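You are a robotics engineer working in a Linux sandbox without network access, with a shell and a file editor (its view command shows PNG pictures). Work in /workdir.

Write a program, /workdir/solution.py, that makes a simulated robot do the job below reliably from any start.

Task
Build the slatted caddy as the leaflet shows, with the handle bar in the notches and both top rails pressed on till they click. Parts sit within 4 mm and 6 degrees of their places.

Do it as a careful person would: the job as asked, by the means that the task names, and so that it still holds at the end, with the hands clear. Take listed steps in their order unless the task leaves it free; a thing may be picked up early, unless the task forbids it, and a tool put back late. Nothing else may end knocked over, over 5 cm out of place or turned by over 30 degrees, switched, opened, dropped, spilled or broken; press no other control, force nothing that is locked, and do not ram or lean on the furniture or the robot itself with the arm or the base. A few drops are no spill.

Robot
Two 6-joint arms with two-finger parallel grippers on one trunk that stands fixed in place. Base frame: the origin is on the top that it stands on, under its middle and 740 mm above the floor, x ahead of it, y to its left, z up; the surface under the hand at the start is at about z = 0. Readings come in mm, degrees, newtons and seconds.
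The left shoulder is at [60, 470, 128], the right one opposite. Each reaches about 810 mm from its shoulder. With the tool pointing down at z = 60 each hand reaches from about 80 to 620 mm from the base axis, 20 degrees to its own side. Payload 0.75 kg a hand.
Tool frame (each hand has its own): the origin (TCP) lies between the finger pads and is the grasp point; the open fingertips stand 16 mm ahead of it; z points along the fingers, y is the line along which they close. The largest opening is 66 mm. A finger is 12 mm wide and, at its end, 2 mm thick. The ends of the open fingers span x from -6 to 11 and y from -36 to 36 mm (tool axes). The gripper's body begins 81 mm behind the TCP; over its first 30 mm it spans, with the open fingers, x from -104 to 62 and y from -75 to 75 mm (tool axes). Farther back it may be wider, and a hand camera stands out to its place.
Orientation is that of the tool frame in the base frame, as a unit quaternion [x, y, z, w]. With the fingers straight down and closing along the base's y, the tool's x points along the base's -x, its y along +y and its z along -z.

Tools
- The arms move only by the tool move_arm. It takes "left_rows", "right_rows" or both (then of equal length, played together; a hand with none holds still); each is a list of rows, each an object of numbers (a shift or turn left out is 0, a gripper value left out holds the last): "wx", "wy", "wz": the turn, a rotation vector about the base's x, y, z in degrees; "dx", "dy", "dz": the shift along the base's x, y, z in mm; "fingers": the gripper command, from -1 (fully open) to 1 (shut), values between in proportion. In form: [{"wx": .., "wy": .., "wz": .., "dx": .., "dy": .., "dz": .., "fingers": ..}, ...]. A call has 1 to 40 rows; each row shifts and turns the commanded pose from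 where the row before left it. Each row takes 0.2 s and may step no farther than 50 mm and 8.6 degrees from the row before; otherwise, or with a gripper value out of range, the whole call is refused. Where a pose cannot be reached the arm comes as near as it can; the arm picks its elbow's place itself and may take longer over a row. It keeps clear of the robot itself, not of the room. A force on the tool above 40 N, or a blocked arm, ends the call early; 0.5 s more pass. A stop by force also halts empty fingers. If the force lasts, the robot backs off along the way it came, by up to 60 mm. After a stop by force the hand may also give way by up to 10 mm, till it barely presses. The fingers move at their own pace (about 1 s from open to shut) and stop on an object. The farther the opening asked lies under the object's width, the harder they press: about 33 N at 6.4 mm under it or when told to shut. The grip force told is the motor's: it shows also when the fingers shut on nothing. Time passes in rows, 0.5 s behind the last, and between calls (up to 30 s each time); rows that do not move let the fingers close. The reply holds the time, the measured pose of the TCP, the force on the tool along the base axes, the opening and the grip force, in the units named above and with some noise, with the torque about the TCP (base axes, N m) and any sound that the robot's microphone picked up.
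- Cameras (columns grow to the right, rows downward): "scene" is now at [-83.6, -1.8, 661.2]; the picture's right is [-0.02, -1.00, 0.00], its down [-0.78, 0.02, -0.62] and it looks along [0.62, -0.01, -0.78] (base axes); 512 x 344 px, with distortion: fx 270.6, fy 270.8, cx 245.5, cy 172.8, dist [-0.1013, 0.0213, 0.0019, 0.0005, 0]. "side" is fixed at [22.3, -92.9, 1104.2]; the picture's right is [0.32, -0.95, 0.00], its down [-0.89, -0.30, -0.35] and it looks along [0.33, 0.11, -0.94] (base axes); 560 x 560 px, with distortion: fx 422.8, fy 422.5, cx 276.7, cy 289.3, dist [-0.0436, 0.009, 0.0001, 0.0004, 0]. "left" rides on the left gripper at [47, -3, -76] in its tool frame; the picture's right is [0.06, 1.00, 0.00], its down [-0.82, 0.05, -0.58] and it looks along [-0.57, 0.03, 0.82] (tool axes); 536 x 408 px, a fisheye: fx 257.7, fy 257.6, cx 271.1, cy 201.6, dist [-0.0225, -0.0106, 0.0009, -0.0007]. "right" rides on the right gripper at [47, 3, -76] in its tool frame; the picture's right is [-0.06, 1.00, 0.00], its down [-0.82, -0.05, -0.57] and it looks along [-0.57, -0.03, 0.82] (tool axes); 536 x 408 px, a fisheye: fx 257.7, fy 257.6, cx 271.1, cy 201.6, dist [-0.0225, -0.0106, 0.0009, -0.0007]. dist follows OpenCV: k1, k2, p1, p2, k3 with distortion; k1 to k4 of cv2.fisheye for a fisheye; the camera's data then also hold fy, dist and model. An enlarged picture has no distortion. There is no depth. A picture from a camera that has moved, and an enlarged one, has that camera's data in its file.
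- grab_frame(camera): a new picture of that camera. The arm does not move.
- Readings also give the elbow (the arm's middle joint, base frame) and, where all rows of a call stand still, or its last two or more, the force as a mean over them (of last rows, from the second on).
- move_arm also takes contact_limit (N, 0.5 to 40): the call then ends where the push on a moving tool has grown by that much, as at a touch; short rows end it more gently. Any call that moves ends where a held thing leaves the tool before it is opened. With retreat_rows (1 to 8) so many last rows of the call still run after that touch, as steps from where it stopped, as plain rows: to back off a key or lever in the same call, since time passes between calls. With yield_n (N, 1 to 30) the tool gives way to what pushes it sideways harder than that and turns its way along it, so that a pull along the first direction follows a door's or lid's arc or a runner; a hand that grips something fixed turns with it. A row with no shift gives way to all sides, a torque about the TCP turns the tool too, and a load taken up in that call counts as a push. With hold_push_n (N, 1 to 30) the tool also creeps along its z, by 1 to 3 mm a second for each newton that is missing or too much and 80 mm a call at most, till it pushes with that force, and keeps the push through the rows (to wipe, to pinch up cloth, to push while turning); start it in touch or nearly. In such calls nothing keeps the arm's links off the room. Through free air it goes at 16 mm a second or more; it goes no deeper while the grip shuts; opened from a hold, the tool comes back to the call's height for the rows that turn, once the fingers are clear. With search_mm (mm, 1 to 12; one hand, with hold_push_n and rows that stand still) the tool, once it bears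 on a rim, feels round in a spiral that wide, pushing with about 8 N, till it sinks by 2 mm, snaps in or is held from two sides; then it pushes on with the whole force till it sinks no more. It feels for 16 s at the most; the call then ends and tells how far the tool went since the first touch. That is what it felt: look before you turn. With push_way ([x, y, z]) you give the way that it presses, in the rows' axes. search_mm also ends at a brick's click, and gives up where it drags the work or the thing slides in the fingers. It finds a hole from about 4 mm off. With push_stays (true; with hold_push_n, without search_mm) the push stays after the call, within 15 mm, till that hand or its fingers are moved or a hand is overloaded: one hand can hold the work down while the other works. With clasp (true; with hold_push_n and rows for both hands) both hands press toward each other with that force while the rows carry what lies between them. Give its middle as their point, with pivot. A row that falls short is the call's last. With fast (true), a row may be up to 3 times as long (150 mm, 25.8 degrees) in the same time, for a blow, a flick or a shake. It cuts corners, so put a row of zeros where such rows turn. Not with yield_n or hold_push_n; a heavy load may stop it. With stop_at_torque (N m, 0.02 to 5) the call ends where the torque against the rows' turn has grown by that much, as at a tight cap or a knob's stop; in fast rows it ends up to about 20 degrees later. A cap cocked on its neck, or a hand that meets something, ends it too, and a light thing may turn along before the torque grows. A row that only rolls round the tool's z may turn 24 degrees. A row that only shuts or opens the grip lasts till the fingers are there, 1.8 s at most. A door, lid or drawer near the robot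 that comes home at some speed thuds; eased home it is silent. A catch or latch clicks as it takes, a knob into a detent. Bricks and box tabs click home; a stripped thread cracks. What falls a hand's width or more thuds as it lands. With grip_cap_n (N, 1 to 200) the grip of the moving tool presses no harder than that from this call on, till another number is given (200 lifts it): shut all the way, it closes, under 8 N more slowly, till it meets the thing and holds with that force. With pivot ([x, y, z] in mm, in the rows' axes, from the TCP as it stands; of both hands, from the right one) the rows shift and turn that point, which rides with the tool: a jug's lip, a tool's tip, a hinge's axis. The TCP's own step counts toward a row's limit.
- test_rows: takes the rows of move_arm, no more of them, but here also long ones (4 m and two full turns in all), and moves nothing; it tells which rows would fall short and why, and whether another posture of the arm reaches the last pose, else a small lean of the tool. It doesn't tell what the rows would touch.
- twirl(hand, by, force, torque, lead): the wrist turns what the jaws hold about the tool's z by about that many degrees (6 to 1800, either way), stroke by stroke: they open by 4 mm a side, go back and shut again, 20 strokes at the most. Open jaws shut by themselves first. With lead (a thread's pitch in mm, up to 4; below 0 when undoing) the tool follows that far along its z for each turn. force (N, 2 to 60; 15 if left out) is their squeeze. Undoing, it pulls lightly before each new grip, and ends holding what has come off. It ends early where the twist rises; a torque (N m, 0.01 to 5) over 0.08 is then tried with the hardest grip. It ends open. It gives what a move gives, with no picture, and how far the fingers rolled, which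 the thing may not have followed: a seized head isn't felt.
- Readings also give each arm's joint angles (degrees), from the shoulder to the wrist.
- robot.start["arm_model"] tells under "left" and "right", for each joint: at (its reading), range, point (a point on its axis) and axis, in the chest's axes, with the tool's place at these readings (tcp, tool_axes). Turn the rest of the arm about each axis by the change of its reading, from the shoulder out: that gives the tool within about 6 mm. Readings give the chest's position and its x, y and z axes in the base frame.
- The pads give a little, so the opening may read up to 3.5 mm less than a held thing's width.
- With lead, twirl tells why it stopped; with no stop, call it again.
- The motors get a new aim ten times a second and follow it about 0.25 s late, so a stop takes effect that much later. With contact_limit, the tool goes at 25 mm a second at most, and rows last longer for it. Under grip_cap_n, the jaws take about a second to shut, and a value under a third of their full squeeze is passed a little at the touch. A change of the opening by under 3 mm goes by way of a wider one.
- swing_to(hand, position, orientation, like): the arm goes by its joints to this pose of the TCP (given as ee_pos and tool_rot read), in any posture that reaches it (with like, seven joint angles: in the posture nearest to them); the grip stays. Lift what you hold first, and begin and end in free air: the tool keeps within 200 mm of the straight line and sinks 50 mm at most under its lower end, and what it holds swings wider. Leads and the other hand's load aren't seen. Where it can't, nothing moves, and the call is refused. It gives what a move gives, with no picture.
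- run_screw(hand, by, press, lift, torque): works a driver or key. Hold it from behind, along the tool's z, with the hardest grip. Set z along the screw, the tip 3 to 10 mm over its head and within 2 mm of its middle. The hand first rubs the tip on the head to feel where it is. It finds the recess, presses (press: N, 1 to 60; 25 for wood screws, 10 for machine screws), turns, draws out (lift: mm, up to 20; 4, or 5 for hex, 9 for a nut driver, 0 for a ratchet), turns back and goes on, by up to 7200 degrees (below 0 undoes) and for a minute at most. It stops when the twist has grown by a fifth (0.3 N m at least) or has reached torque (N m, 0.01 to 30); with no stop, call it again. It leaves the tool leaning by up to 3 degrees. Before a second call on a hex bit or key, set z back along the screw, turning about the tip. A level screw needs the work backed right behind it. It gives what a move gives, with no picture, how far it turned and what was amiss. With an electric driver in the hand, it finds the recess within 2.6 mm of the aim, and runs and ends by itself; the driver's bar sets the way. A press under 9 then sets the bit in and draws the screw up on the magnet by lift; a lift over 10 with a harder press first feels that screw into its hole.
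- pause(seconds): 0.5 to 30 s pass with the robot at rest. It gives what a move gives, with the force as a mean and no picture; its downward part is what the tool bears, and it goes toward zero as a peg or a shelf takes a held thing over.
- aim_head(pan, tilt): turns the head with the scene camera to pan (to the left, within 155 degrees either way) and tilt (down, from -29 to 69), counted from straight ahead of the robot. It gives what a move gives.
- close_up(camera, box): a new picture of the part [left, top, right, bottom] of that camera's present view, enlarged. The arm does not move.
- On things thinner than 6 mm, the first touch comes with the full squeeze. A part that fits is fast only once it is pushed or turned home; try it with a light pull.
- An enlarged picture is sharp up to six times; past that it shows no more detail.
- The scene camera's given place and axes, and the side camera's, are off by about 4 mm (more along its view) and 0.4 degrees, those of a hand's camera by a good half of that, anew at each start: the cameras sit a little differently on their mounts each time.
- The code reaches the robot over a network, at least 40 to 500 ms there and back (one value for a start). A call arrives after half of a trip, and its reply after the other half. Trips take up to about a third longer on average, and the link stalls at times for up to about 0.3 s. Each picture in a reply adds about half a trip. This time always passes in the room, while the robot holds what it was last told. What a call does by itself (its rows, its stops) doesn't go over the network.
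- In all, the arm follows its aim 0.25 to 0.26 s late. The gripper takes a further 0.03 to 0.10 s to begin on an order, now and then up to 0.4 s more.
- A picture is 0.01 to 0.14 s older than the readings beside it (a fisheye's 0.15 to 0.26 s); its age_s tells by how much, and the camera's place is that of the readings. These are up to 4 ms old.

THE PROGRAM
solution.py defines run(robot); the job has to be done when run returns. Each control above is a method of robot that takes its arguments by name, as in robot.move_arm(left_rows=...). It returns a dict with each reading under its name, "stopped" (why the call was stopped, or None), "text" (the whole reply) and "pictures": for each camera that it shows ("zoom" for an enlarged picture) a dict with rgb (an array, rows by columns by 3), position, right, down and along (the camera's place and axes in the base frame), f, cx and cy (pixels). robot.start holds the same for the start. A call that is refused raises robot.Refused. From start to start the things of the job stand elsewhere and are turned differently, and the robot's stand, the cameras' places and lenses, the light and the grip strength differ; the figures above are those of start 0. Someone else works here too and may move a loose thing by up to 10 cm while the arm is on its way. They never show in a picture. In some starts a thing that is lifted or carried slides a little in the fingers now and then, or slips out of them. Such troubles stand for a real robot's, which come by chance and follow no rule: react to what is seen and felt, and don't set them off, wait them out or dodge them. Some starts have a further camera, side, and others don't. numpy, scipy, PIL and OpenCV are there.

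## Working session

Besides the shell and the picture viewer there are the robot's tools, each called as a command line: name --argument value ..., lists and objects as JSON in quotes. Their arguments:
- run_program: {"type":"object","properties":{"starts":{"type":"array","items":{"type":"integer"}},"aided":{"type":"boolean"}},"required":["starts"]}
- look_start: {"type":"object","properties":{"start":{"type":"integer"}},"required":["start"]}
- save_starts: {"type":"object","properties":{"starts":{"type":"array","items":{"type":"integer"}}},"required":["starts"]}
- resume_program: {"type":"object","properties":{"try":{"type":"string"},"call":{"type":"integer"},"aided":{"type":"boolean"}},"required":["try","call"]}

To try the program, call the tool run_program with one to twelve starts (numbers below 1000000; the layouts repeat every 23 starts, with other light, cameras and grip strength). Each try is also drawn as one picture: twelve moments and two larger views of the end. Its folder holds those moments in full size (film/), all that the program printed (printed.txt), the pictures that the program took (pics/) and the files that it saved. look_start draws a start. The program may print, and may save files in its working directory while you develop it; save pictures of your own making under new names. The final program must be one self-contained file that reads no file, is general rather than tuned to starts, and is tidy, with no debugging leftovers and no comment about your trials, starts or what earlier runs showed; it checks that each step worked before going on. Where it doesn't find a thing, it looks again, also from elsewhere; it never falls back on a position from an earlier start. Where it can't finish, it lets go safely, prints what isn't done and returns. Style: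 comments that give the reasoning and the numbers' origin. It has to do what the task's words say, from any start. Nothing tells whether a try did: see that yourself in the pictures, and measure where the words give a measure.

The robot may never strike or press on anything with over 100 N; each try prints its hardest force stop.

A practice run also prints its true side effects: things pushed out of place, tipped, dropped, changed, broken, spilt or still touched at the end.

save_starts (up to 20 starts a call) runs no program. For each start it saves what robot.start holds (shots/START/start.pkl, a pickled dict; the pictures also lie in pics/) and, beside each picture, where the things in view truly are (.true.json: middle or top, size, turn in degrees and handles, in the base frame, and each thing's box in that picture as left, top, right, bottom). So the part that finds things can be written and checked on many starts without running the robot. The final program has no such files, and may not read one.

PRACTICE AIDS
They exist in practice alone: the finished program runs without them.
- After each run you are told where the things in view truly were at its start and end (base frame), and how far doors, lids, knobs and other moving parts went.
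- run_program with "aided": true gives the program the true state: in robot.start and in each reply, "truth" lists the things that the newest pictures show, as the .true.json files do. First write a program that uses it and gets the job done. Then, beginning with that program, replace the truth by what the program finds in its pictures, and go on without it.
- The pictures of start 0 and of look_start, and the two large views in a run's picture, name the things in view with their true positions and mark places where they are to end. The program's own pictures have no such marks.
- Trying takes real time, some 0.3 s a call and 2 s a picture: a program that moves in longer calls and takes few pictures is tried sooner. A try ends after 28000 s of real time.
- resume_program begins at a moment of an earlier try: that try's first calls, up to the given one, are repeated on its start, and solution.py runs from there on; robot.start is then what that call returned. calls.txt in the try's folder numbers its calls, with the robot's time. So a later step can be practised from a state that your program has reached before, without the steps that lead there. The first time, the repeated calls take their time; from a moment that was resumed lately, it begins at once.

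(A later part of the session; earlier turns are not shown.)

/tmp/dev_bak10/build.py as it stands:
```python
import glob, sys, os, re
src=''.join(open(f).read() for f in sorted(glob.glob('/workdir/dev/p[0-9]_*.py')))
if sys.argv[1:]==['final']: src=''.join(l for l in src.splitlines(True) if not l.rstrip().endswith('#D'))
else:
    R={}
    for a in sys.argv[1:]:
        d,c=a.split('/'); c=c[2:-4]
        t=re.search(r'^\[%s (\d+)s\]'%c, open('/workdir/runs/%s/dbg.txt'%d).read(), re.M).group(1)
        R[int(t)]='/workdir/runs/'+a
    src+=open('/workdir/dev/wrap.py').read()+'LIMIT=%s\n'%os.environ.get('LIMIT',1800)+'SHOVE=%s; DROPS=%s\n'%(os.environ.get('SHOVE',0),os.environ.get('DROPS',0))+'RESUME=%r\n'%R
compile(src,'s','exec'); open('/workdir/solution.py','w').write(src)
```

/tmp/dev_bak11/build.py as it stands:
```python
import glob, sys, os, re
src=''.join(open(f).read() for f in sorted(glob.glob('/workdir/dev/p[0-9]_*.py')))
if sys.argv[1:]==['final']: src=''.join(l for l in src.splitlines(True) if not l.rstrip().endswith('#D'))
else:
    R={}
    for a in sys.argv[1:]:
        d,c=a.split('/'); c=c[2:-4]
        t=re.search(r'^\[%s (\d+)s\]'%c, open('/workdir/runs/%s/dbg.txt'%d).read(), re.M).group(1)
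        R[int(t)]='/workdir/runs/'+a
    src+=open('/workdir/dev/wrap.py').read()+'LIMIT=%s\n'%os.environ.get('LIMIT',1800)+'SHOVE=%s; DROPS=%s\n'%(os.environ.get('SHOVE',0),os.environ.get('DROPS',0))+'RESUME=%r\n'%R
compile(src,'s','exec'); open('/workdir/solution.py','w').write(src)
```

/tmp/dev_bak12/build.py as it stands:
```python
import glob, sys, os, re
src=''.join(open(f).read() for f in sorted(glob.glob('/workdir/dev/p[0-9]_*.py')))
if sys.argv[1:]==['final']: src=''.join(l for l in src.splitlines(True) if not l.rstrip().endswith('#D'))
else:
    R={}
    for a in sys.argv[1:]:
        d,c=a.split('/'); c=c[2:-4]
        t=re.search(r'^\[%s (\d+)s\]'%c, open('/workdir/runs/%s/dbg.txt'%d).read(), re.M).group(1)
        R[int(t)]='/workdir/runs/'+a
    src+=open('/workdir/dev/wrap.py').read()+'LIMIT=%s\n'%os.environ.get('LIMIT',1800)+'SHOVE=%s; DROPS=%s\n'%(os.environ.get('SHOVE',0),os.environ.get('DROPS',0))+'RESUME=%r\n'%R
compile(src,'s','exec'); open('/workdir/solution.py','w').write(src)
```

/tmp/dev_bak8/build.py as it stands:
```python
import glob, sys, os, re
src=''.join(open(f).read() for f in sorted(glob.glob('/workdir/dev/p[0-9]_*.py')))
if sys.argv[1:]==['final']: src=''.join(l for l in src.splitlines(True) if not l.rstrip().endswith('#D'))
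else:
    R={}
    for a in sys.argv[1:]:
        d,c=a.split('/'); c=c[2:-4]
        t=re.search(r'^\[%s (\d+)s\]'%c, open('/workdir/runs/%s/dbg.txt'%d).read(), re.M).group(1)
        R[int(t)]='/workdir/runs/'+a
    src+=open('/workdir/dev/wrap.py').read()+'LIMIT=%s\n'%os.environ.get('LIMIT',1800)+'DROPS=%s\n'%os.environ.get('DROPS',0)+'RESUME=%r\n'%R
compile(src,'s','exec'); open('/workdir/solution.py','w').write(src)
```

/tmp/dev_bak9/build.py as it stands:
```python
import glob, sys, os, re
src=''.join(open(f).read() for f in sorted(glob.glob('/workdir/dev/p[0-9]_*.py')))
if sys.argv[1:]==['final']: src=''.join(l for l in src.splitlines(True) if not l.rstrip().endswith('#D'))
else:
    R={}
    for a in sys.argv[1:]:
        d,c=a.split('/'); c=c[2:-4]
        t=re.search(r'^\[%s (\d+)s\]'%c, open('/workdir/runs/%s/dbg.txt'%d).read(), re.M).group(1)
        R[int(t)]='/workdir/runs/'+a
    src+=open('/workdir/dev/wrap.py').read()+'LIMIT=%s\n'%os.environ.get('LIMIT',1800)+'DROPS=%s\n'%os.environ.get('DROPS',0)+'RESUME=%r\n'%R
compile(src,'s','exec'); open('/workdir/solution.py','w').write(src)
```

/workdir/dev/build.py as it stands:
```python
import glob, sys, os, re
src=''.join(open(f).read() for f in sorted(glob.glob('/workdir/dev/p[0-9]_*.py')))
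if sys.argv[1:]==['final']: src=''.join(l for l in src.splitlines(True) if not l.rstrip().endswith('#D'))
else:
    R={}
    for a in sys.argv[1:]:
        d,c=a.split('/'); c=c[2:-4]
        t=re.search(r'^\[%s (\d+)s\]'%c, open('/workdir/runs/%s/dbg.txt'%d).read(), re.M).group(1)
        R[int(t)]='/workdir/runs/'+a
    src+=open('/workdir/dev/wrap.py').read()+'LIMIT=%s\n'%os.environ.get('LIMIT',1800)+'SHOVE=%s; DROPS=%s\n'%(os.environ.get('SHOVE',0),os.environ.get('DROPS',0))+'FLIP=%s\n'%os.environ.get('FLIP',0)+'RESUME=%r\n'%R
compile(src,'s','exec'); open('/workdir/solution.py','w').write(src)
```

```bash
cd /workdir; python dev/build.py final; d=runs/047_start310; grep -nE "FLIPPED|heard|TROUBLE|PLAN (put|pick) top|PASS top|RECOVER|SWUNG|\] slide|pressed|survey" $d/dbg.txt | sed -n '1,200p' | awk -F: '$1>0' | cut -c1-190 | tail -62
```

```text
619:[663 1463s] PLAN put top rail left [103.    0.  113.5] [ 48.9  26.9  77.4  30.5  56.5 -67.6]
637:[681 1506s] pressed [-1.7 -1.6  0.5 -0.8  1.5  0.3] [-3.   6.9 15.7]
638:[690 1523s] pressed [-4.4 -4.4  1.1 -1.9  3.9  0.5] [-4.3  9.  21.3]
660:[714 1570s] pressed [-1.3 -1.4  0.6 -0.7  2.  -0.2] [-2.9  7.9 15.9]
661:[723 1586s] pressed [-3.8 -3.7  1.9 -2.   4.9  0.1] [-5.7 11.9 21.3]
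704:[760 1663s] TROUBLE the top rail does not go in
709:[765 1677s] survey [('leaflet', [540.0, 108.0, -0.0], 0), ('base', [253.0, -16.0, 0.0], -16), ('long holder', [179.0, 204.0, -0.0], -99), ('end holder', [290.0, -154.0, -0.0], -90)] lost
711:[765 1677s] PASS top rail left [-0.7 -0.  -0.7 41.3  0.2  7. ] [ 0.2 -0.  -1.   0.   0.  12.8] [319.3 -17.  184.6]
721:[781 1721s] PLAN put top rail right [103.    0.  113.5] [ 52.7  24.9  74.7   6.6  68.9 156.6]
739:[800 1760s] pressed [ 1.8 -0.2 -0.7 -0.4 -1.8  0. ] [-3.4 -5.  15.8]
740:[808 1776s] pressed [ 5.2 -1.7 -1.9 -1.2 -4.3  0.1] [-6.3 -9.1 23. ]
762:[826 1813s] pressed [ 1.1 -0.6 -0.2 -0.3 -1.4  0. ] [-2.7 -5.9 15. ]
763:[834 1828s] pressed [ 3.7 -1.3 -1.7 -0.8 -4.2  0.3] [-6.4 -8.6 22.5]
783:[855 1871s] pressed [ 3.  -0.9 -0.7 -0.6 -1.6  0.4] [-4.5 -7.3 15.7]
784:[863 1886s] pressed [ 8.9 -2.8 -1.8 -1.7 -4.7  0.9] [-5.3 -9.7 22.1]
804:[886 1931s] pressed [ 2.8 -1.3 -1.2 -0.5 -1.7  0.6] [-4.3 -7.3 15.7]
805:[895 1948s] pressed [ 8.9 -3.6 -2.4 -1.3 -4.8  1.3] [-5.7 -9.5 22.1]
825:[918 1994s] pressed [ 2.8 -1.5 -1.1 -0.9 -1.8  0.4] [-4.3 -7.9 15.8]
826:[927 2011s] pressed [ 8.5 -3.3 -1.8 -2.1 -4.9  0.5] [ -6.8 -10.4  21.4]
827:[929 2017s] TROUBLE the top rail does not go in
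834:[942 2056s] survey [('leaflet', [540.0, 108.0, -0.0], 0), ('base', [266.0, -5.0, 0.0], -10), ('long holder', [179.0, 204.0, -0.0], -99), ('end holder', [290.0, -154.0, -0.0], -90), ('top
836:[942 2056s] PLAN pick top rail right [-20.    0.   12.2] [ 0.1  0.  -1. ] [ 0.1  0.  -1. ]
844:[951 2077s] PLAN put top rail right [103.    0.  113.5] [ 52.5  30.7  64.7   4.7  78.1 -28. ]
862:[969 2117s] pressed [ 1.2 -0.6  0.2 -0.6 -1.1  0.1] [-1.  -2.9 16.2]
863:[976 2130s] pressed [ 2.1 -1.7 -0.1 -1.5 -2.7  0. ] [-4.  -7.7 23.1]
881:[993 2164s] pressed [ 0.3 -1.1 -0.1 -0.3 -1.   0.2] [-2.7 -3.9 15.4]
882:[1001 2179s] pressed [ 2.2 -1.4 -0.2 -0.8 -3.5  0.2] [-5.3 -7.3 23.4]
900:[1022 2221s] pressed [ 1.3 -1.2 -0.3 -0.6 -1.3  0.2] [-4.  -5.9 16.4]
901:[1029 2234s] pressed [ 3.8 -2.5 -0.1 -1.4 -3.4  0.3] [-5.6 -8.4 22. ]
921:[1051 2278s] pressed [ 1.7 -1.6 -0.7 -0.5 -1.4  0.2] [-3.5 -6.9 15.8]
922:[1060 2294s] pressed [ 6.6 -3.4 -0.9 -1.6 -4.3  0.3] [-6.  -9.2 23. ]
944:[1084 2343s] pressed [ 1.1 -1.1  0.1 -0.6 -1.4  0.3] [-2.8 -7.5 15.3]
945:[1093 2359s] pressed [ 5.9 -2.9 -0.2 -1.5 -4.4  0.6] [-5.8 -9.7 22.6]
946:[1095 2365s] TROUBLE the top rail does not go in
951:[1100 2378s] survey [('leaflet', [540.0, 108.0, -0.0], 0), ('base', [274.0, 4.0, 1.0], -7), ('long holder', [179.0, 203.0, -0.0], -99), ('end holder', [290.0, -154.0, -0.0], -90)] lost [
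953:[1100 2378s] PLAN put top rail right [103.    0.  113.5] [ 49.7  23.4  80.4  14.6  54.6 -38.3]
973:[1118 2419s] pressed [ 3.2 -1.5 -0.2 -0.5 -1.4  0.5] [-3.9 -8.2 15.3]
974:[1127 2436s] pressed [ 9.7 -4.2 -0.  -1.6 -4.3  0.7] [-6.  -9.3 21. ]
998:[1145 2474s] pressed [ 2.3 -1.1  0.  -0.5 -1.6  0.4] [-4.7 -8.  15.6]
999:[1154 2491s] pressed [ 6.8 -3.5  0.1 -1.6 -4.2  0.7] [ -6.9 -10.3  20. ]
1021:[1175 2533s] pressed [ 3.2 -1.9  0.1 -1.  -1.7  0.6] [-4.7 -8.  15.4]
1022:[1183 2548s] pressed [ 9.2 -4.2  0.5 -2.4 -4.4  0.9] [ -6.2 -10.3  19.7]
1042:[1204 2591s] pressed [ 2.3 -1.2 -0.3 -0.9 -1.6  0.6] [-5.1 -8.5 15.1]
1043:[1212 2606s] pressed [ 7.1 -3.   0.6 -2.3 -4.3  1.2] [ -5.9 -10.3  20.3]
1067:[1236 2654s] pressed [ 3.5 -1.6  0.8 -0.8 -1.9  0.2] [-5.2 -9.  15.5]
1068:[1244 2670s] pressed [ 8.5 -3.9  1.6 -1.9 -4.3  0.3] [-5.9 -9.7 18.4]
1069:[1246 2676s] TROUBLE the top rail does not go in
1074:[1251 2689s] survey [('leaflet', [540.0, 108.0, -0.0], 0), ('base', [296.0, 33.0, 1.0], -3), ('long holder', [179.0, 203.0, -0.0], -99), ('end holder', [290.0, -155.0, -0.0], -90)] lost
1076:[1251 2689s] PASS top rail right [  0.7  -0.1  -0.7 -22.3   0.3   3.5] [  0.   1.  -0.  31. -10.   0.] [374.2  -4.9 198.2]
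1088:[1269 2742s] PASS top rail left [-0.   1.   0.  30.2 -9.6 -0.2] [  0.2   0.   -1.  -38.    0.   12.8] [367.5   1.6 191.7]
1098:[1288 2787s] PLAN put top rail right [103.    0.  113.5] [ 50.2  38.6  51.5   9.5  79.  -38.9]
1116:[1306 2827s] pressed [ 1.1 -1.2  0.9 -0.5 -1.6 -0.1] [-3.2 -4.6 15.1]
1117:[1315 2844s] pressed [ 2.9 -2.4  1.5 -1.4 -3.7 -0.3] [-5.2 -7.8 23.3]
1139:[1334 2882s] pressed [ 1.1 -0.9  0.9 -0.8 -1.8  0. ] [-1.8 -5.  15.7]
1140:[1343 2898s] pressed [ 3.2 -2.1  1.9 -1.9 -4.3  0.1] [-5.7 -8.2 20. ]
1162:[1366 2944s] pressed [ 1.2 -1.2  0.3 -0.7 -1.3  0.1] [-3.1 -7.3 16. ]
1163:[1375 2961s] pressed [ 4.1 -3.4  1.3 -1.7 -3.6 -0.1] [-6.1 -9.3 21.5]
1185:[1393 2998s] pressed [ 0.7 -1.   1.1 -0.6 -1.9  0.2] [-4.1 -6.7 15. ]
1186:[1402 3014s] pressed [ 4.  -3.2  1.8 -1.8 -4.5  0.1] [-5.7 -8.4 20.2]
1208:[1423 3057s] pressed [ 2.  -1.7  0.2 -0.9 -1.7 -0. ] [-4.6 -8.4 16.4]
1209:[1431 3072s] pressed [ 5.6 -3.9  1.5 -2.3 -4.4  0. ] [-6.2 -9.8 18.7]
1210:[1433 3078s] TROUBLE the top rail does not go in
```

```bash
cd /workdir; ls; ls dev; wc -l dev/p*.py
```

```text
dev
pics
runs
shots
solution.py
start0
tools
__pycache__
build.py
ent.py
ent2.py
ev.py
exp_common.py
ffreg.py
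findtest.py
fit.py
load.py
measure.py
p1_geom.py
p2_vision.py
p3_arm.py
p4_job.py
plan.py
rec.py
replay.py
sub.py
swreg.py
trreg.py
vis0.py
wrap.py
   290 dev/p1_geom.py
   525 dev/p2_vision.py
   309 dev/p3_arm.py
  1070 dev/p4_job.py
    34 dev/plan.py
  2228 total
```

```bash
cd /workdir; sed -n 1,420p dev/p4_job.py
```

```text
# --------------------------------------------------------------------------------- planning

class Seat:
    """A part's place on the base. mouth is how far above it the part first meets the caddy."""

    def __init__(self, step, kind, x, y, foot, first_touch):
        self.step, self.kind, self.mouth = step, kind, first_touch - foot
        self.part = self.turned = None  # the part that is in it, and that part's pose
        self.needs_click = kind == "top rail"  # until one is heard
        self.place = pose((x, y, foot + SHAPES[kind].size[2] / 2), 90 * Z if x else 0 * Z)
        self.grips = [(cost, grip) for cost, grip in grips(kind) if self.leaves_room(grip)]

    def leaves_room(self, grip):
        """Whether a hand with this grip stays clear of the posts."""
        fingers = finger_shape(open_for(SHAPES[self.kind].size[1]))
        tool, base = self.place @ grip, SHAPES["base"]
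        return all(distance(moved(tool, fill(shape.boxes, 8)), base.boxes).min() > margin
                   for shape, margin in [(fingers, 1), (WRIST, 5)])


def leaflet_seats():
    """The leaflet's steps 2 to 7; step 1 is the base itself."""
    upper, notch = PLATE_TOP + SLAT_HEIGHT, POST_TOP - NOTCH_DEPTH
    rows = [(2, "long slat", 0, POST_Y, PLATE_TOP, POST_TOP),
            (3, "end slat", POST_X, 0, PLATE_TOP, POST_TOP),
            (4, "long slat", 0, POST_Y, upper, POST_TOP),
            (5, "notched slat", POST_X, 0, upper, POST_TOP),
            (6, "handle bar", 0, 0, notch, POST_TOP),
            (7, "top rail", PEG_X, 0, POST_TOP, PEG_TOP)]
    return [Seat(step, kind, s * x, s * y, foot, touch) for step, kind, x, y, foot, touch in rows
            for s in ((-1, 1) if x or y else (1,))]


# Where along each part to grip it, best first. Off its middle, the hand's camera (47 mm to
# the tool's +x) looks straight down on the nearer end.
GRIP_SPOTS = {"long slat": (35, 20, 48, 5), "end slat": (0, 8, -8), "notched slat": (22, -22),
              "handle bar": (50, 30, 70, 0), "top rail": (0, 20, 38)}
HORNS = (-31, 31)  # spots beside the notch; any part can be gripped there from any side
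FINGERTIP = 16.0
CLICK_FORCES = (15, 22)  # a rail takes 5 to 10 N; much over 22 it slides in the fingers
APPROACH = 35.0  # height over the mouth from which the hand first looks
STAGES = np.array([60, 30, 12, 0])  # of an approach, at which the room is checked
UNREACHABLE = 100.0
PASSING = 8.0  # the cost of passing a part from hand to hand


def symmetries(kind):
    """Turns after which a part fits as well. A rail looks the same from both faces, but only
    clicks with that face up which it had on the table."""
    turns = [pose(), about(Z, 180)]
    sided = kind in ("notched slat", "top rail")
    return turns if sided else turns + [about(X, 180), about(Y, 180)]


def grip_at(top, spot, tilt, short):
    """The tool's pose on a part that reaches top above and below its middle. The fingertips go
    26 mm deep, or end so much short of the underside."""
    tip = FINGERTIP * sin(90 - tilt) + 8 * abs(sin(tilt))
    return pose((spot, 0, max(top - 10, tip + short - top))) @ about(X, 180) @ about(Y, tilt)


def grips(kind):
    """Cost and tool pose, in the part's frame, of the grips with which it can be put in.
    A tilt along the part lengthens the reach."""
    for (rank, spot), tilt in product(enumerate(GRIP_SPOTS[kind]), (0, -6, 6, -12, 12, -24, 24)):
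        yield 0.5 * rank + (tilt / 12) ** 2, grip_at(SHAPES[kind].size[2] / 2, spot, tilt, 3)


def side_grips(shape, spots, tilts):
    """Cost and tool pose of grips from all four long sides."""
    for roll, yaw, spot, tilt in product(range(0, 360, 90), (0, 180), spots, tilts):
        turn = about(X, roll) @ about(Z, yaw)
        grip = turn @ grip_at(abs(turn[:3, 2]) @ shape.size / 2, spot - 8 * sin(tilt), tilt, 2)
        if distance(moved(grip, fill(WRIST.boxes, 15)), shape.boxes).min() > 8:
            yield (spot / 50) ** 2 + (tilt / 25) ** 2, grip


def end_grips(shape):
    for yaw, roll in product((0, 180), range(0, 360, 90)):
        yield 2, about(Z, yaw) @ about(X, roll) @ pose((shape.size[0] / 2 - 10) * X) @ about(Y, -90)


def any_grips(kind):
    """For a part that can't be taken as usual."""
    shape = SHAPES[kind]
    far = shape.size[0] / 2 - (30 if kind == "handle bar" else 16)  # the bar's ends are narrower
    spots = HORNS if kind == "notched slat" else np.linspace(-far, far, 2 * int(far / 18) + 1)
    return [*side_grips(shape, spots, range(-60, 61, 20)), *end_grips(shape)]


def width_in(shape, grip):
    return abs(grip[:3, 1]) @ shape.size


def fit_together(shape, *two):
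    """Whether two hands can have these grips on one part. Each comes from its own side, so
    that they meet at about a right angle."""
    if not 55 < angle(two[0][:3, 2], two[1][:3, 2]) < 118:
        return False
    a, b = (np.r_[finger_shape(open_for(width_in(shape, grip))).boxes, WRIST.boxes] for grip in two)
    relative = inv(two[0]) @ two[1]
    return all(distance(moved(frame, fill(one, 14)), other).min() > 6
               for frame, one, other in [(relative, b, a), (inv(relative), a, b)])


def onward_cost(shape, grip, ways):
    """The cost of the first of the other hand's ways whose grip fits together with this one."""
    costs = (cost for cost, second, _ in ways if fit_together(shape, grip, second))
    return next(costs, UNREACHABLE)


def strain(wrist):
    """Cost of a wrist place, from the shoulder. The arm is 606 long when straight, and grows
    shaky on the way there; close to its own foot the hand gets in the arm's way."""
    far, near = norm(wrist) - 545, 260 - norm(wrist[..., :2])
    return np.where(far > 47, UNREACHABLE, (far.clip(0) / 25) ** 2 + (near.clip(0) / 50) ** 2)


def crowding(tcp):
    """Cost of a TCP place near the trunk, which the hand's body brushes at 95 mm."""
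    return ((140 - norm(tcp[..., :2])).clip(0) / 14) ** 2


def effort(arm, tool, lift):
    """Cost of reaching a tool pose, and the poses that much above it and behind it."""
    if tool[..., 2, 2].max() > -0.45:
        return UNREACHABLE
    tools = np.array([tool, raised(tool, lift), backed(tool, lift)])
    cramped = joint_room(arm.joints(tools)) < 7
    return np.where(cramped, UNREACHABLE, strain(arm.wrist(tools))).max(0)


def cheapest(ways):
    """Those of the ways (a cost comes first in each) that can be done, the cheapest first."""
    return sorted((way for way in ways if way[0] < UNREACHABLE / 2), key=lambda way: way[0])


def open_for(width):
    """An opening that leaves room for an error of 6 mm."""
    return min(width + 12, 66)


# --------------------------------------------------------------------------------- building

HAND_VIEW = [110, 0, 430, 260]  # the part of a hand's picture that holds the work
HEAD_VIEWS = [(0, 58), (-30, 62), (30, 62)]  # the first one takes in the whole table
# Spreads in mm and degrees, in a thing's own axes: x, y, z and the turns about them.
GUESSED = [7, 7, 0.3, 0.1, 0.1, 3]  # a thing on the table, as the search gives it
NUDGED = [0.7, 0.7, 0, 0, 0, 0.3]  # what the base may have shifted between two looks
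SHOVED = [3, 3, 0, 0, 0, 1.5]
DRAGGED = [10, 10, 0.5, 0.2, 0.2, 5]
IN_SLOT = [1.5, 0.5, 0.2, 1.5, 0.1, 0.3]
IN_HAND = [1.0, 0.3, 1.0, 0.3, 1.0, 0.3]  # the pads fix y and the turns about x and z
SWIVELLED = [0.25, 0, 0.3, 0, 0.8, 0]
SLIPPED = [5, 0.2, 5, 0.2, 8, 0.2]
SEATED = [1, 0.6, 1, 0.6, 0.7, 0.3]
WEDGED = [4, 1, 15, 2, 8, 1]
FALLEN = [3, 3, 3, 5, 3, 2.5]
STIRRED = [0.3, 0.3, 0.3, 0.5, 0.2, 0.2]
SURE = 0.8  # true matches bear out nine tenths of the rims or more, false ones two thirds
LIKELY = 0.6  # enough for a thing that is known to be about there
# Scores of the search for a fallen part. Seams and shadows alone can add up to 2000.
CLEAR, FAINT = 2100, 600


class Builder:

    def __init__(self, robot):
        self.robot, self.world = robot, World()
        self.arms = [Arm(robot, self.world, side, self.hear) for side in ("left", "right")]
        self.head = Thing(self.world, "camera")
        scene = robot.start["pictures"]["scene"]
        self.lens = {key: scene[key] for key in ("f", "cx", "cy", "dist")}
        self.frame = np.array(scene["rgb"].shape[1::-1])
        self.head.put(None, pose(), [4, 4, 4, 0.4, 0.4, 0.4])
        self.head_view = None
        self.seats = leaflet_seats()
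        self.leaflet, self.base = self.world.add("leaflet"), self.world.add("base")
        self.holders, self.parts = [], []
        for kind, slats in [("long holder", 4 * ["long slat"]),
                            ("end holder", 2 * ["notched slat"] + 2 * ["end slat"])]:
            self.holders.append(self.world.add(kind))
            for slat, y in zip(slats, SLOTS):
                slot = pose((0, y, HOLDER_FLOOR + SLAT_HEIGHT / 2))
                self.parts.append(self.world.add(slat))
                self.parts[-1].put(self.holders[-1], slot, IN_SLOT)
        self.parts += [self.world.add(kind) for kind in ("top rail", "top rail", "handle bar")]
        self.calibrated, self.nudges, self.slides = [], [], 0

    # ---- looking

    def close_up(self, camera, view):
        return self.robot.close_up(camera=camera, box=view)["pictures"]["zoom"]

    def overview(self, view=HEAD_VIEWS[0]):
        """Turns the head and takes its whole picture, which also tells where its camera is."""
        if view != self.head_view:
            self.robot.aim_head(pan=view[0], tilt=view[1])
            self.head_view = view
            self.world.loosen(self.head.errors, [1, 1, 1, 0.1, 0.1, 0.1])
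        return self.scene_picture()

    def scene_picture(self, things=(), round_about=None):
        """From the head: a close-up of the things or round about a place, or the whole view."""
        low, high = np.zeros(2), self.frame - 1.0
        points = [one.corners() for one in things]
        if round_about is not None:
            points.append(round_about * (1, 1, 0) + grid((-150, 150), (-150, 150), [20]))
        if points:
            seen = moved(inv(self.head.at()), np.vstack(points))
            flat = seen[:, :2] / seen[:, 2:]
            flat *= 1 + self.lens["dist"][0] * norm(flat)[:, None] ** 2
            pixels = flat * self.lens["f"] + (self.lens["cx"], self.lens["cy"])
            middle = np.clip((pixels.min(0) + pixels.max(0)) / 2, 20, high - 20)
            half = np.maximum(np.ptp(pixels, axis=0) / 2 + 10, self.frame / 12)
            low, high = np.maximum(middle - half, low), np.minimum(middle + half, high)
        data = self.close_up("scene", np.r_[low, high].tolist())
        self.head.nominal = camera_pose(data)
        return Picture(data, self.head)

    def hand_picture(self, arm):
        return Picture(self.close_up(arm.side, HAND_VIEW), arm.camera)

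    def confirm(self, thing, guesses, pictures, spread, least):
        """Takes the guessed pose that the pictures bear out best, if they do so well enough."""
        def support(guess, least):
            thing.put(thing.parent, guess, np.zeros(6))
            return np.nan_to_num(self.world.track(thing, pictures, [spread], least))

        best = max(guesses, key=lambda guess: support(guess, 2)) if len(guesses) > 1 else guesses[0]
        # Most likely a rail has not turned over while it was lost. In doubt it is taken to lie
        # right side up, which pressing it on will tell.
        if thing.kind == "top rail" and not thing.parent:
            best = best if best[:3, 2] @ (thing.last_up + Z / 2) > 0 else best @ about(X, 180)
        if support(best, least) < least:
            thing.nominal = None
        return thing.known

    def find(self, thing, picture):
        """Looks all over a picture for a thing that stands on the table as it should, and tries
        the best guesses up close."""
        if thing is self.leaflet:
            thing.put(None, next(self.world.guess_leaflet(picture), None), np.zeros(6))
            return
        thing.put(None, pose(), GUESSED)
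        group = self.world.group(thing)
        points = np.vstack([moved(one.at(), one.shape.inner_points()) for one in group])
        points = points[::len(points) // 150 + 1]
        thing.nominal = None
        rest = pose(-thing.shape.hull[0, 2] * Z)
        for _, guess in zip(range(5), self.world.guess_wood(picture, points, rest)):
            thing.put(None, guess, GUESSED)
            guesses = [guess, guess @ about(Z, 180)][:len(group)]  # what is on it may tell
            if self.world.fit(picture, group, least=2) > 0.5 and self.confirm(
                    thing, guesses, [self.scene_picture(group)], GUESSED, SURE):
                return
            thing.nominal = None

    def likely_places(self, part):
        """Where to look for a fallen part: where the head sees stray wood, and then in and
        behind the caddy, which hides things from the head."""
        for place in [part.last_place] * (part.last_place is not None) + [None]:
            search = FallenSearch(self.world, [self.scene_picture(round_about=place)], part.shape)
            yield from search.guesses(FAINT, self.in_seats(part))[:1 + (place is None), :3, 3]
        yield from moved(self.base.at(), grid((-50, 50), [0], [0]))
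        yield from self.base.at()[:3, 3] + grid([170], (-80, 80), [0])

    def in_seats(self, part):
        """Poses of a part that has dropped into its grooves or onto its pegs, at any depth."""
        return [self.base.at() @ raised(seat.place, height) for seat in self.open_seats()
                if seat.kind == part.kind for height in np.arange(0, seat.mouth, 2)]

    def find_fallen(self, part, least):
        """Looks for a part that may lie anyhow, with a hand's camera and the head's together:
        either alone can't tell how high it lies."""
        part.parent = part.nominal = None  # its holder may be what is missing
        turns = [pose(), about(X, 180)][:1 + (part.kind == "notched slat")]
        for place in self.likely_places(part):
            arm = min(self.arms, key=lambda one: norm(one.shoulder - place))
            self.take_turn(arm)
            pictures = self.look_down(arm, place, 220), self.scene_picture(round_about=place)
            wood = [one for one in self.world.things if one.known and one.shape.wooden]
            self.world.fit(pictures[0], wood)
            search = FallenSearch(self.world, pictures, part.shape)
            for guess in search.guesses(least, self.in_seats(part)):
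                if self.confirm(part, guess @ turns, pictures, FALLEN, SURE):
                    debug("RECOVER found", part.kind, part.at()[:3, 3], part.at()[2, :3], part.support)  #D
                    seat, place = self.entered(part)
                    if seat and self.is_home(part, place) and not seat.needs_click:
                        self.seat(part, seat, place)
                    return
            self.park(arm)

    def lost(self):
        """What is needed but not placed, big things first: they explain most of a picture."""
        full = [one for one in self.holders if any(part.parent is one for part in self.parts)]
        return [one for one in (self.leaflet, self.base, *full, *self.parts)
                if one.parent is None and not one.known]

    def survey(self):
        """With the hands out of the way: checks that all is where it was, and finds the rest."""
        doubted = []
        for thing in self.world.on(None):
            group = self.world.group(thing)
            if group:
                picture = self.scene_picture(group)
                self.world.loosen(thing.errors, SHOVED)
                if self.world.fit(picture, group, SURE) < SURE:
                    doubted.append((thing, thing.at()))
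                    self.lose(thing)
                    if thing is self.base:
                        self.slides = 0
                # Slats and bar were checked from close by as they went in, and nothing lifts them.
                for part in self.world.on(thing):
                    if part.kind == "top rail" or part not in self.built():
                        self.inspect(part, [picture], 0.35)
        for view in HEAD_VIEWS:
            things = [one for one in self.lost() if "slat" not in one.kind]
            if things:
                picture = self.overview(view)
                for thing in things:
                    self.find(thing, picture)
        if self.head_view != HEAD_VIEWS[0]:
            self.overview()
        for thing, frame in doubted:
            # What is nowhere else may be half hidden under a fallen part.
            if not thing.known and "slat" not in thing.kind:
                picture = self.scene_picture(round_about=frame[:3, 3])
                self.confirm(thing, [frame], [picture], GUESSED, 0.5)
        for least, part in product((CLEAR, FAINT), self.parts):
            if self.base.known and not part.known:
                self.find_fallen(part, least)
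        debug("survey", [(t.kind, t.at()[:3, 3].round().tolist(), round(heading(t.at()))) for t in self.world.on(None)], "lost", [t.kind for t in self.lost()])  #D

    def look_down(self, arm, place, height):
        """A picture from over a place, or from as near to that as the arm reaches with ease."""
        towards = place[:2] - arm.shoulder[:2]
        reach = np.clip(norm(towards) - 20, 280, 640 - 0.75 * height)
        spot = np.r_[arm.shoulder[:2] + reach * unit(towards), height]
        if not arm.load and arm.opening < 60:
            arm.fingers(66)
        arm.travel(arm.joints(pose(spot, bearing(towards) * Z) @ DOWN))
        return self.hand_picture(arm)

    def calibrate(self, arm):
        """An arm's first look goes to the base, which can't be mistaken for anything else;
        the arm's error may at first be half of the slats' spacing."""
        for height in 260, 200:
            if arm not in self.calibrated:
                picture = self.look_down(arm, self.base.at()[:3, 3], height)
                if self.world.fit(picture, self.world.group(self.base), SURE) >= SURE:
                    self.calibrated.append(arm)
        if arm not in self.calibrated:
            raise Trouble(f"the {arm.side} hand does not see the base")

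    def see(self, arm, thing):
        """A look with the hand's camera at a thing that is to be gripped."""
        picture, root = self.hand_picture(arm), thing.parent or thing
        if root in self.arms:
            self.check_grip(root)
            self.feel(thing, [picture])
        elif root in self.parts:
            if not self.world.track(thing, [picture], [STIRRED, FALLEN]) > LIKELY:
                self.lose(thing)
        elif not self.world.track(root, [picture], [NUDGED, SHOVED], 0.7, arm) >= 0.7:
            raise Trouble(f"the {root.kind} is not where it was")
        elif thing not in (root, *self.built()) and thing.support < LIKELY:
            self.inspect(thing, [picture], LIKELY)
        if not thing.known:
            raise Trouble(f"the {thing.kind} is not where it was")

    def watch(self, arm):
        """Measures the held part against the caddy. The hand's camera tells best how it lies
        sideways, the head's how high it is and how it tilts."""
        part, was = arm.load, arm.load.local()
        self.check_grip(arm)
        pictures = self.hand_picture(arm), self.scene_picture([self.base, part])
        found = self.world.track(self.base, pictures, [NUDGED, SHOVED], SURE, arm) >= SURE
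        self.feel(part, pictures)
        # Once it has slipped it may hide the base, and the hand may not fit between the posts.
        if norm(change(was, part.local())) > 10:
            raise Trouble(f"the {part.kind} has slipped in the fingers")
        if not found:
            raise Trouble("the base is not where it was")

    def check_grip(self, arm):
        if arm.opening < 5:  # the thinnest part reads 8.5 or more
            part = arm.load
            self.lose(part)
            raise Trouble(f"the {part.kind} has slipped out of the fingers")

    def feel(self, part, pictures):
        """Finds how a held part lies in the fingers, in which it may have slid or turned."""
        if not self.world.track(part, pictures, [SWIVELLED, SLIPPED], SURE) < SURE:
            return
        debug("SWUNG")  #D
        # It may have swung right down, and slid as far as the pads still hold it.
        arm, was, pads = part.parent, part.local(), pose(FINGERTIP / 2 * Z)
        pictures = [pictures[0], self.scene_picture([part, self.base])]
        shifts = pose(grid(np.arange(-42, 43, 6), [0], np.arange(-30, 31, 6)))
        swings = pads @ about(Y, np.arange(-110, 111, 5)) @ inv(pads)
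        guesses = (swings[:, None] @ shifts @ was).reshape(-1, 4, 4)
        held = distance((inv(guesses) @ pads)[:, :3, 3], part.shape.hull[None]) < 3
        sunk = (arm.at() @ guesses)[:, 2, 3] < part.at()[2, 3] + 15
        part.nominal = None
        search = FallenSearch(self.world, pictures, part.shape)
        best = search.shortlist(arm.at() @ guesses[held & sunk])
        if not self.confirm(part, [was, *inv(arm.at()) @ best], pictures, SLIPPED, LIKELY):
            part.put(arm, was, IN_HAND)
            raise Fumble(f"can't see how the {part.kind} lies in the fingers")

    def inspect(self, part, pictures, least):
        """Checks a part in a holder or the caddy. A seat whose part lies amiss is open again."""
        support = self.world.track(part, pictures, [np.multiply(0.3, SEATED), WEDGED])
        if support < least:
            self.lose(part)
        for seat in self.seats:
            if seat.part is part:
```

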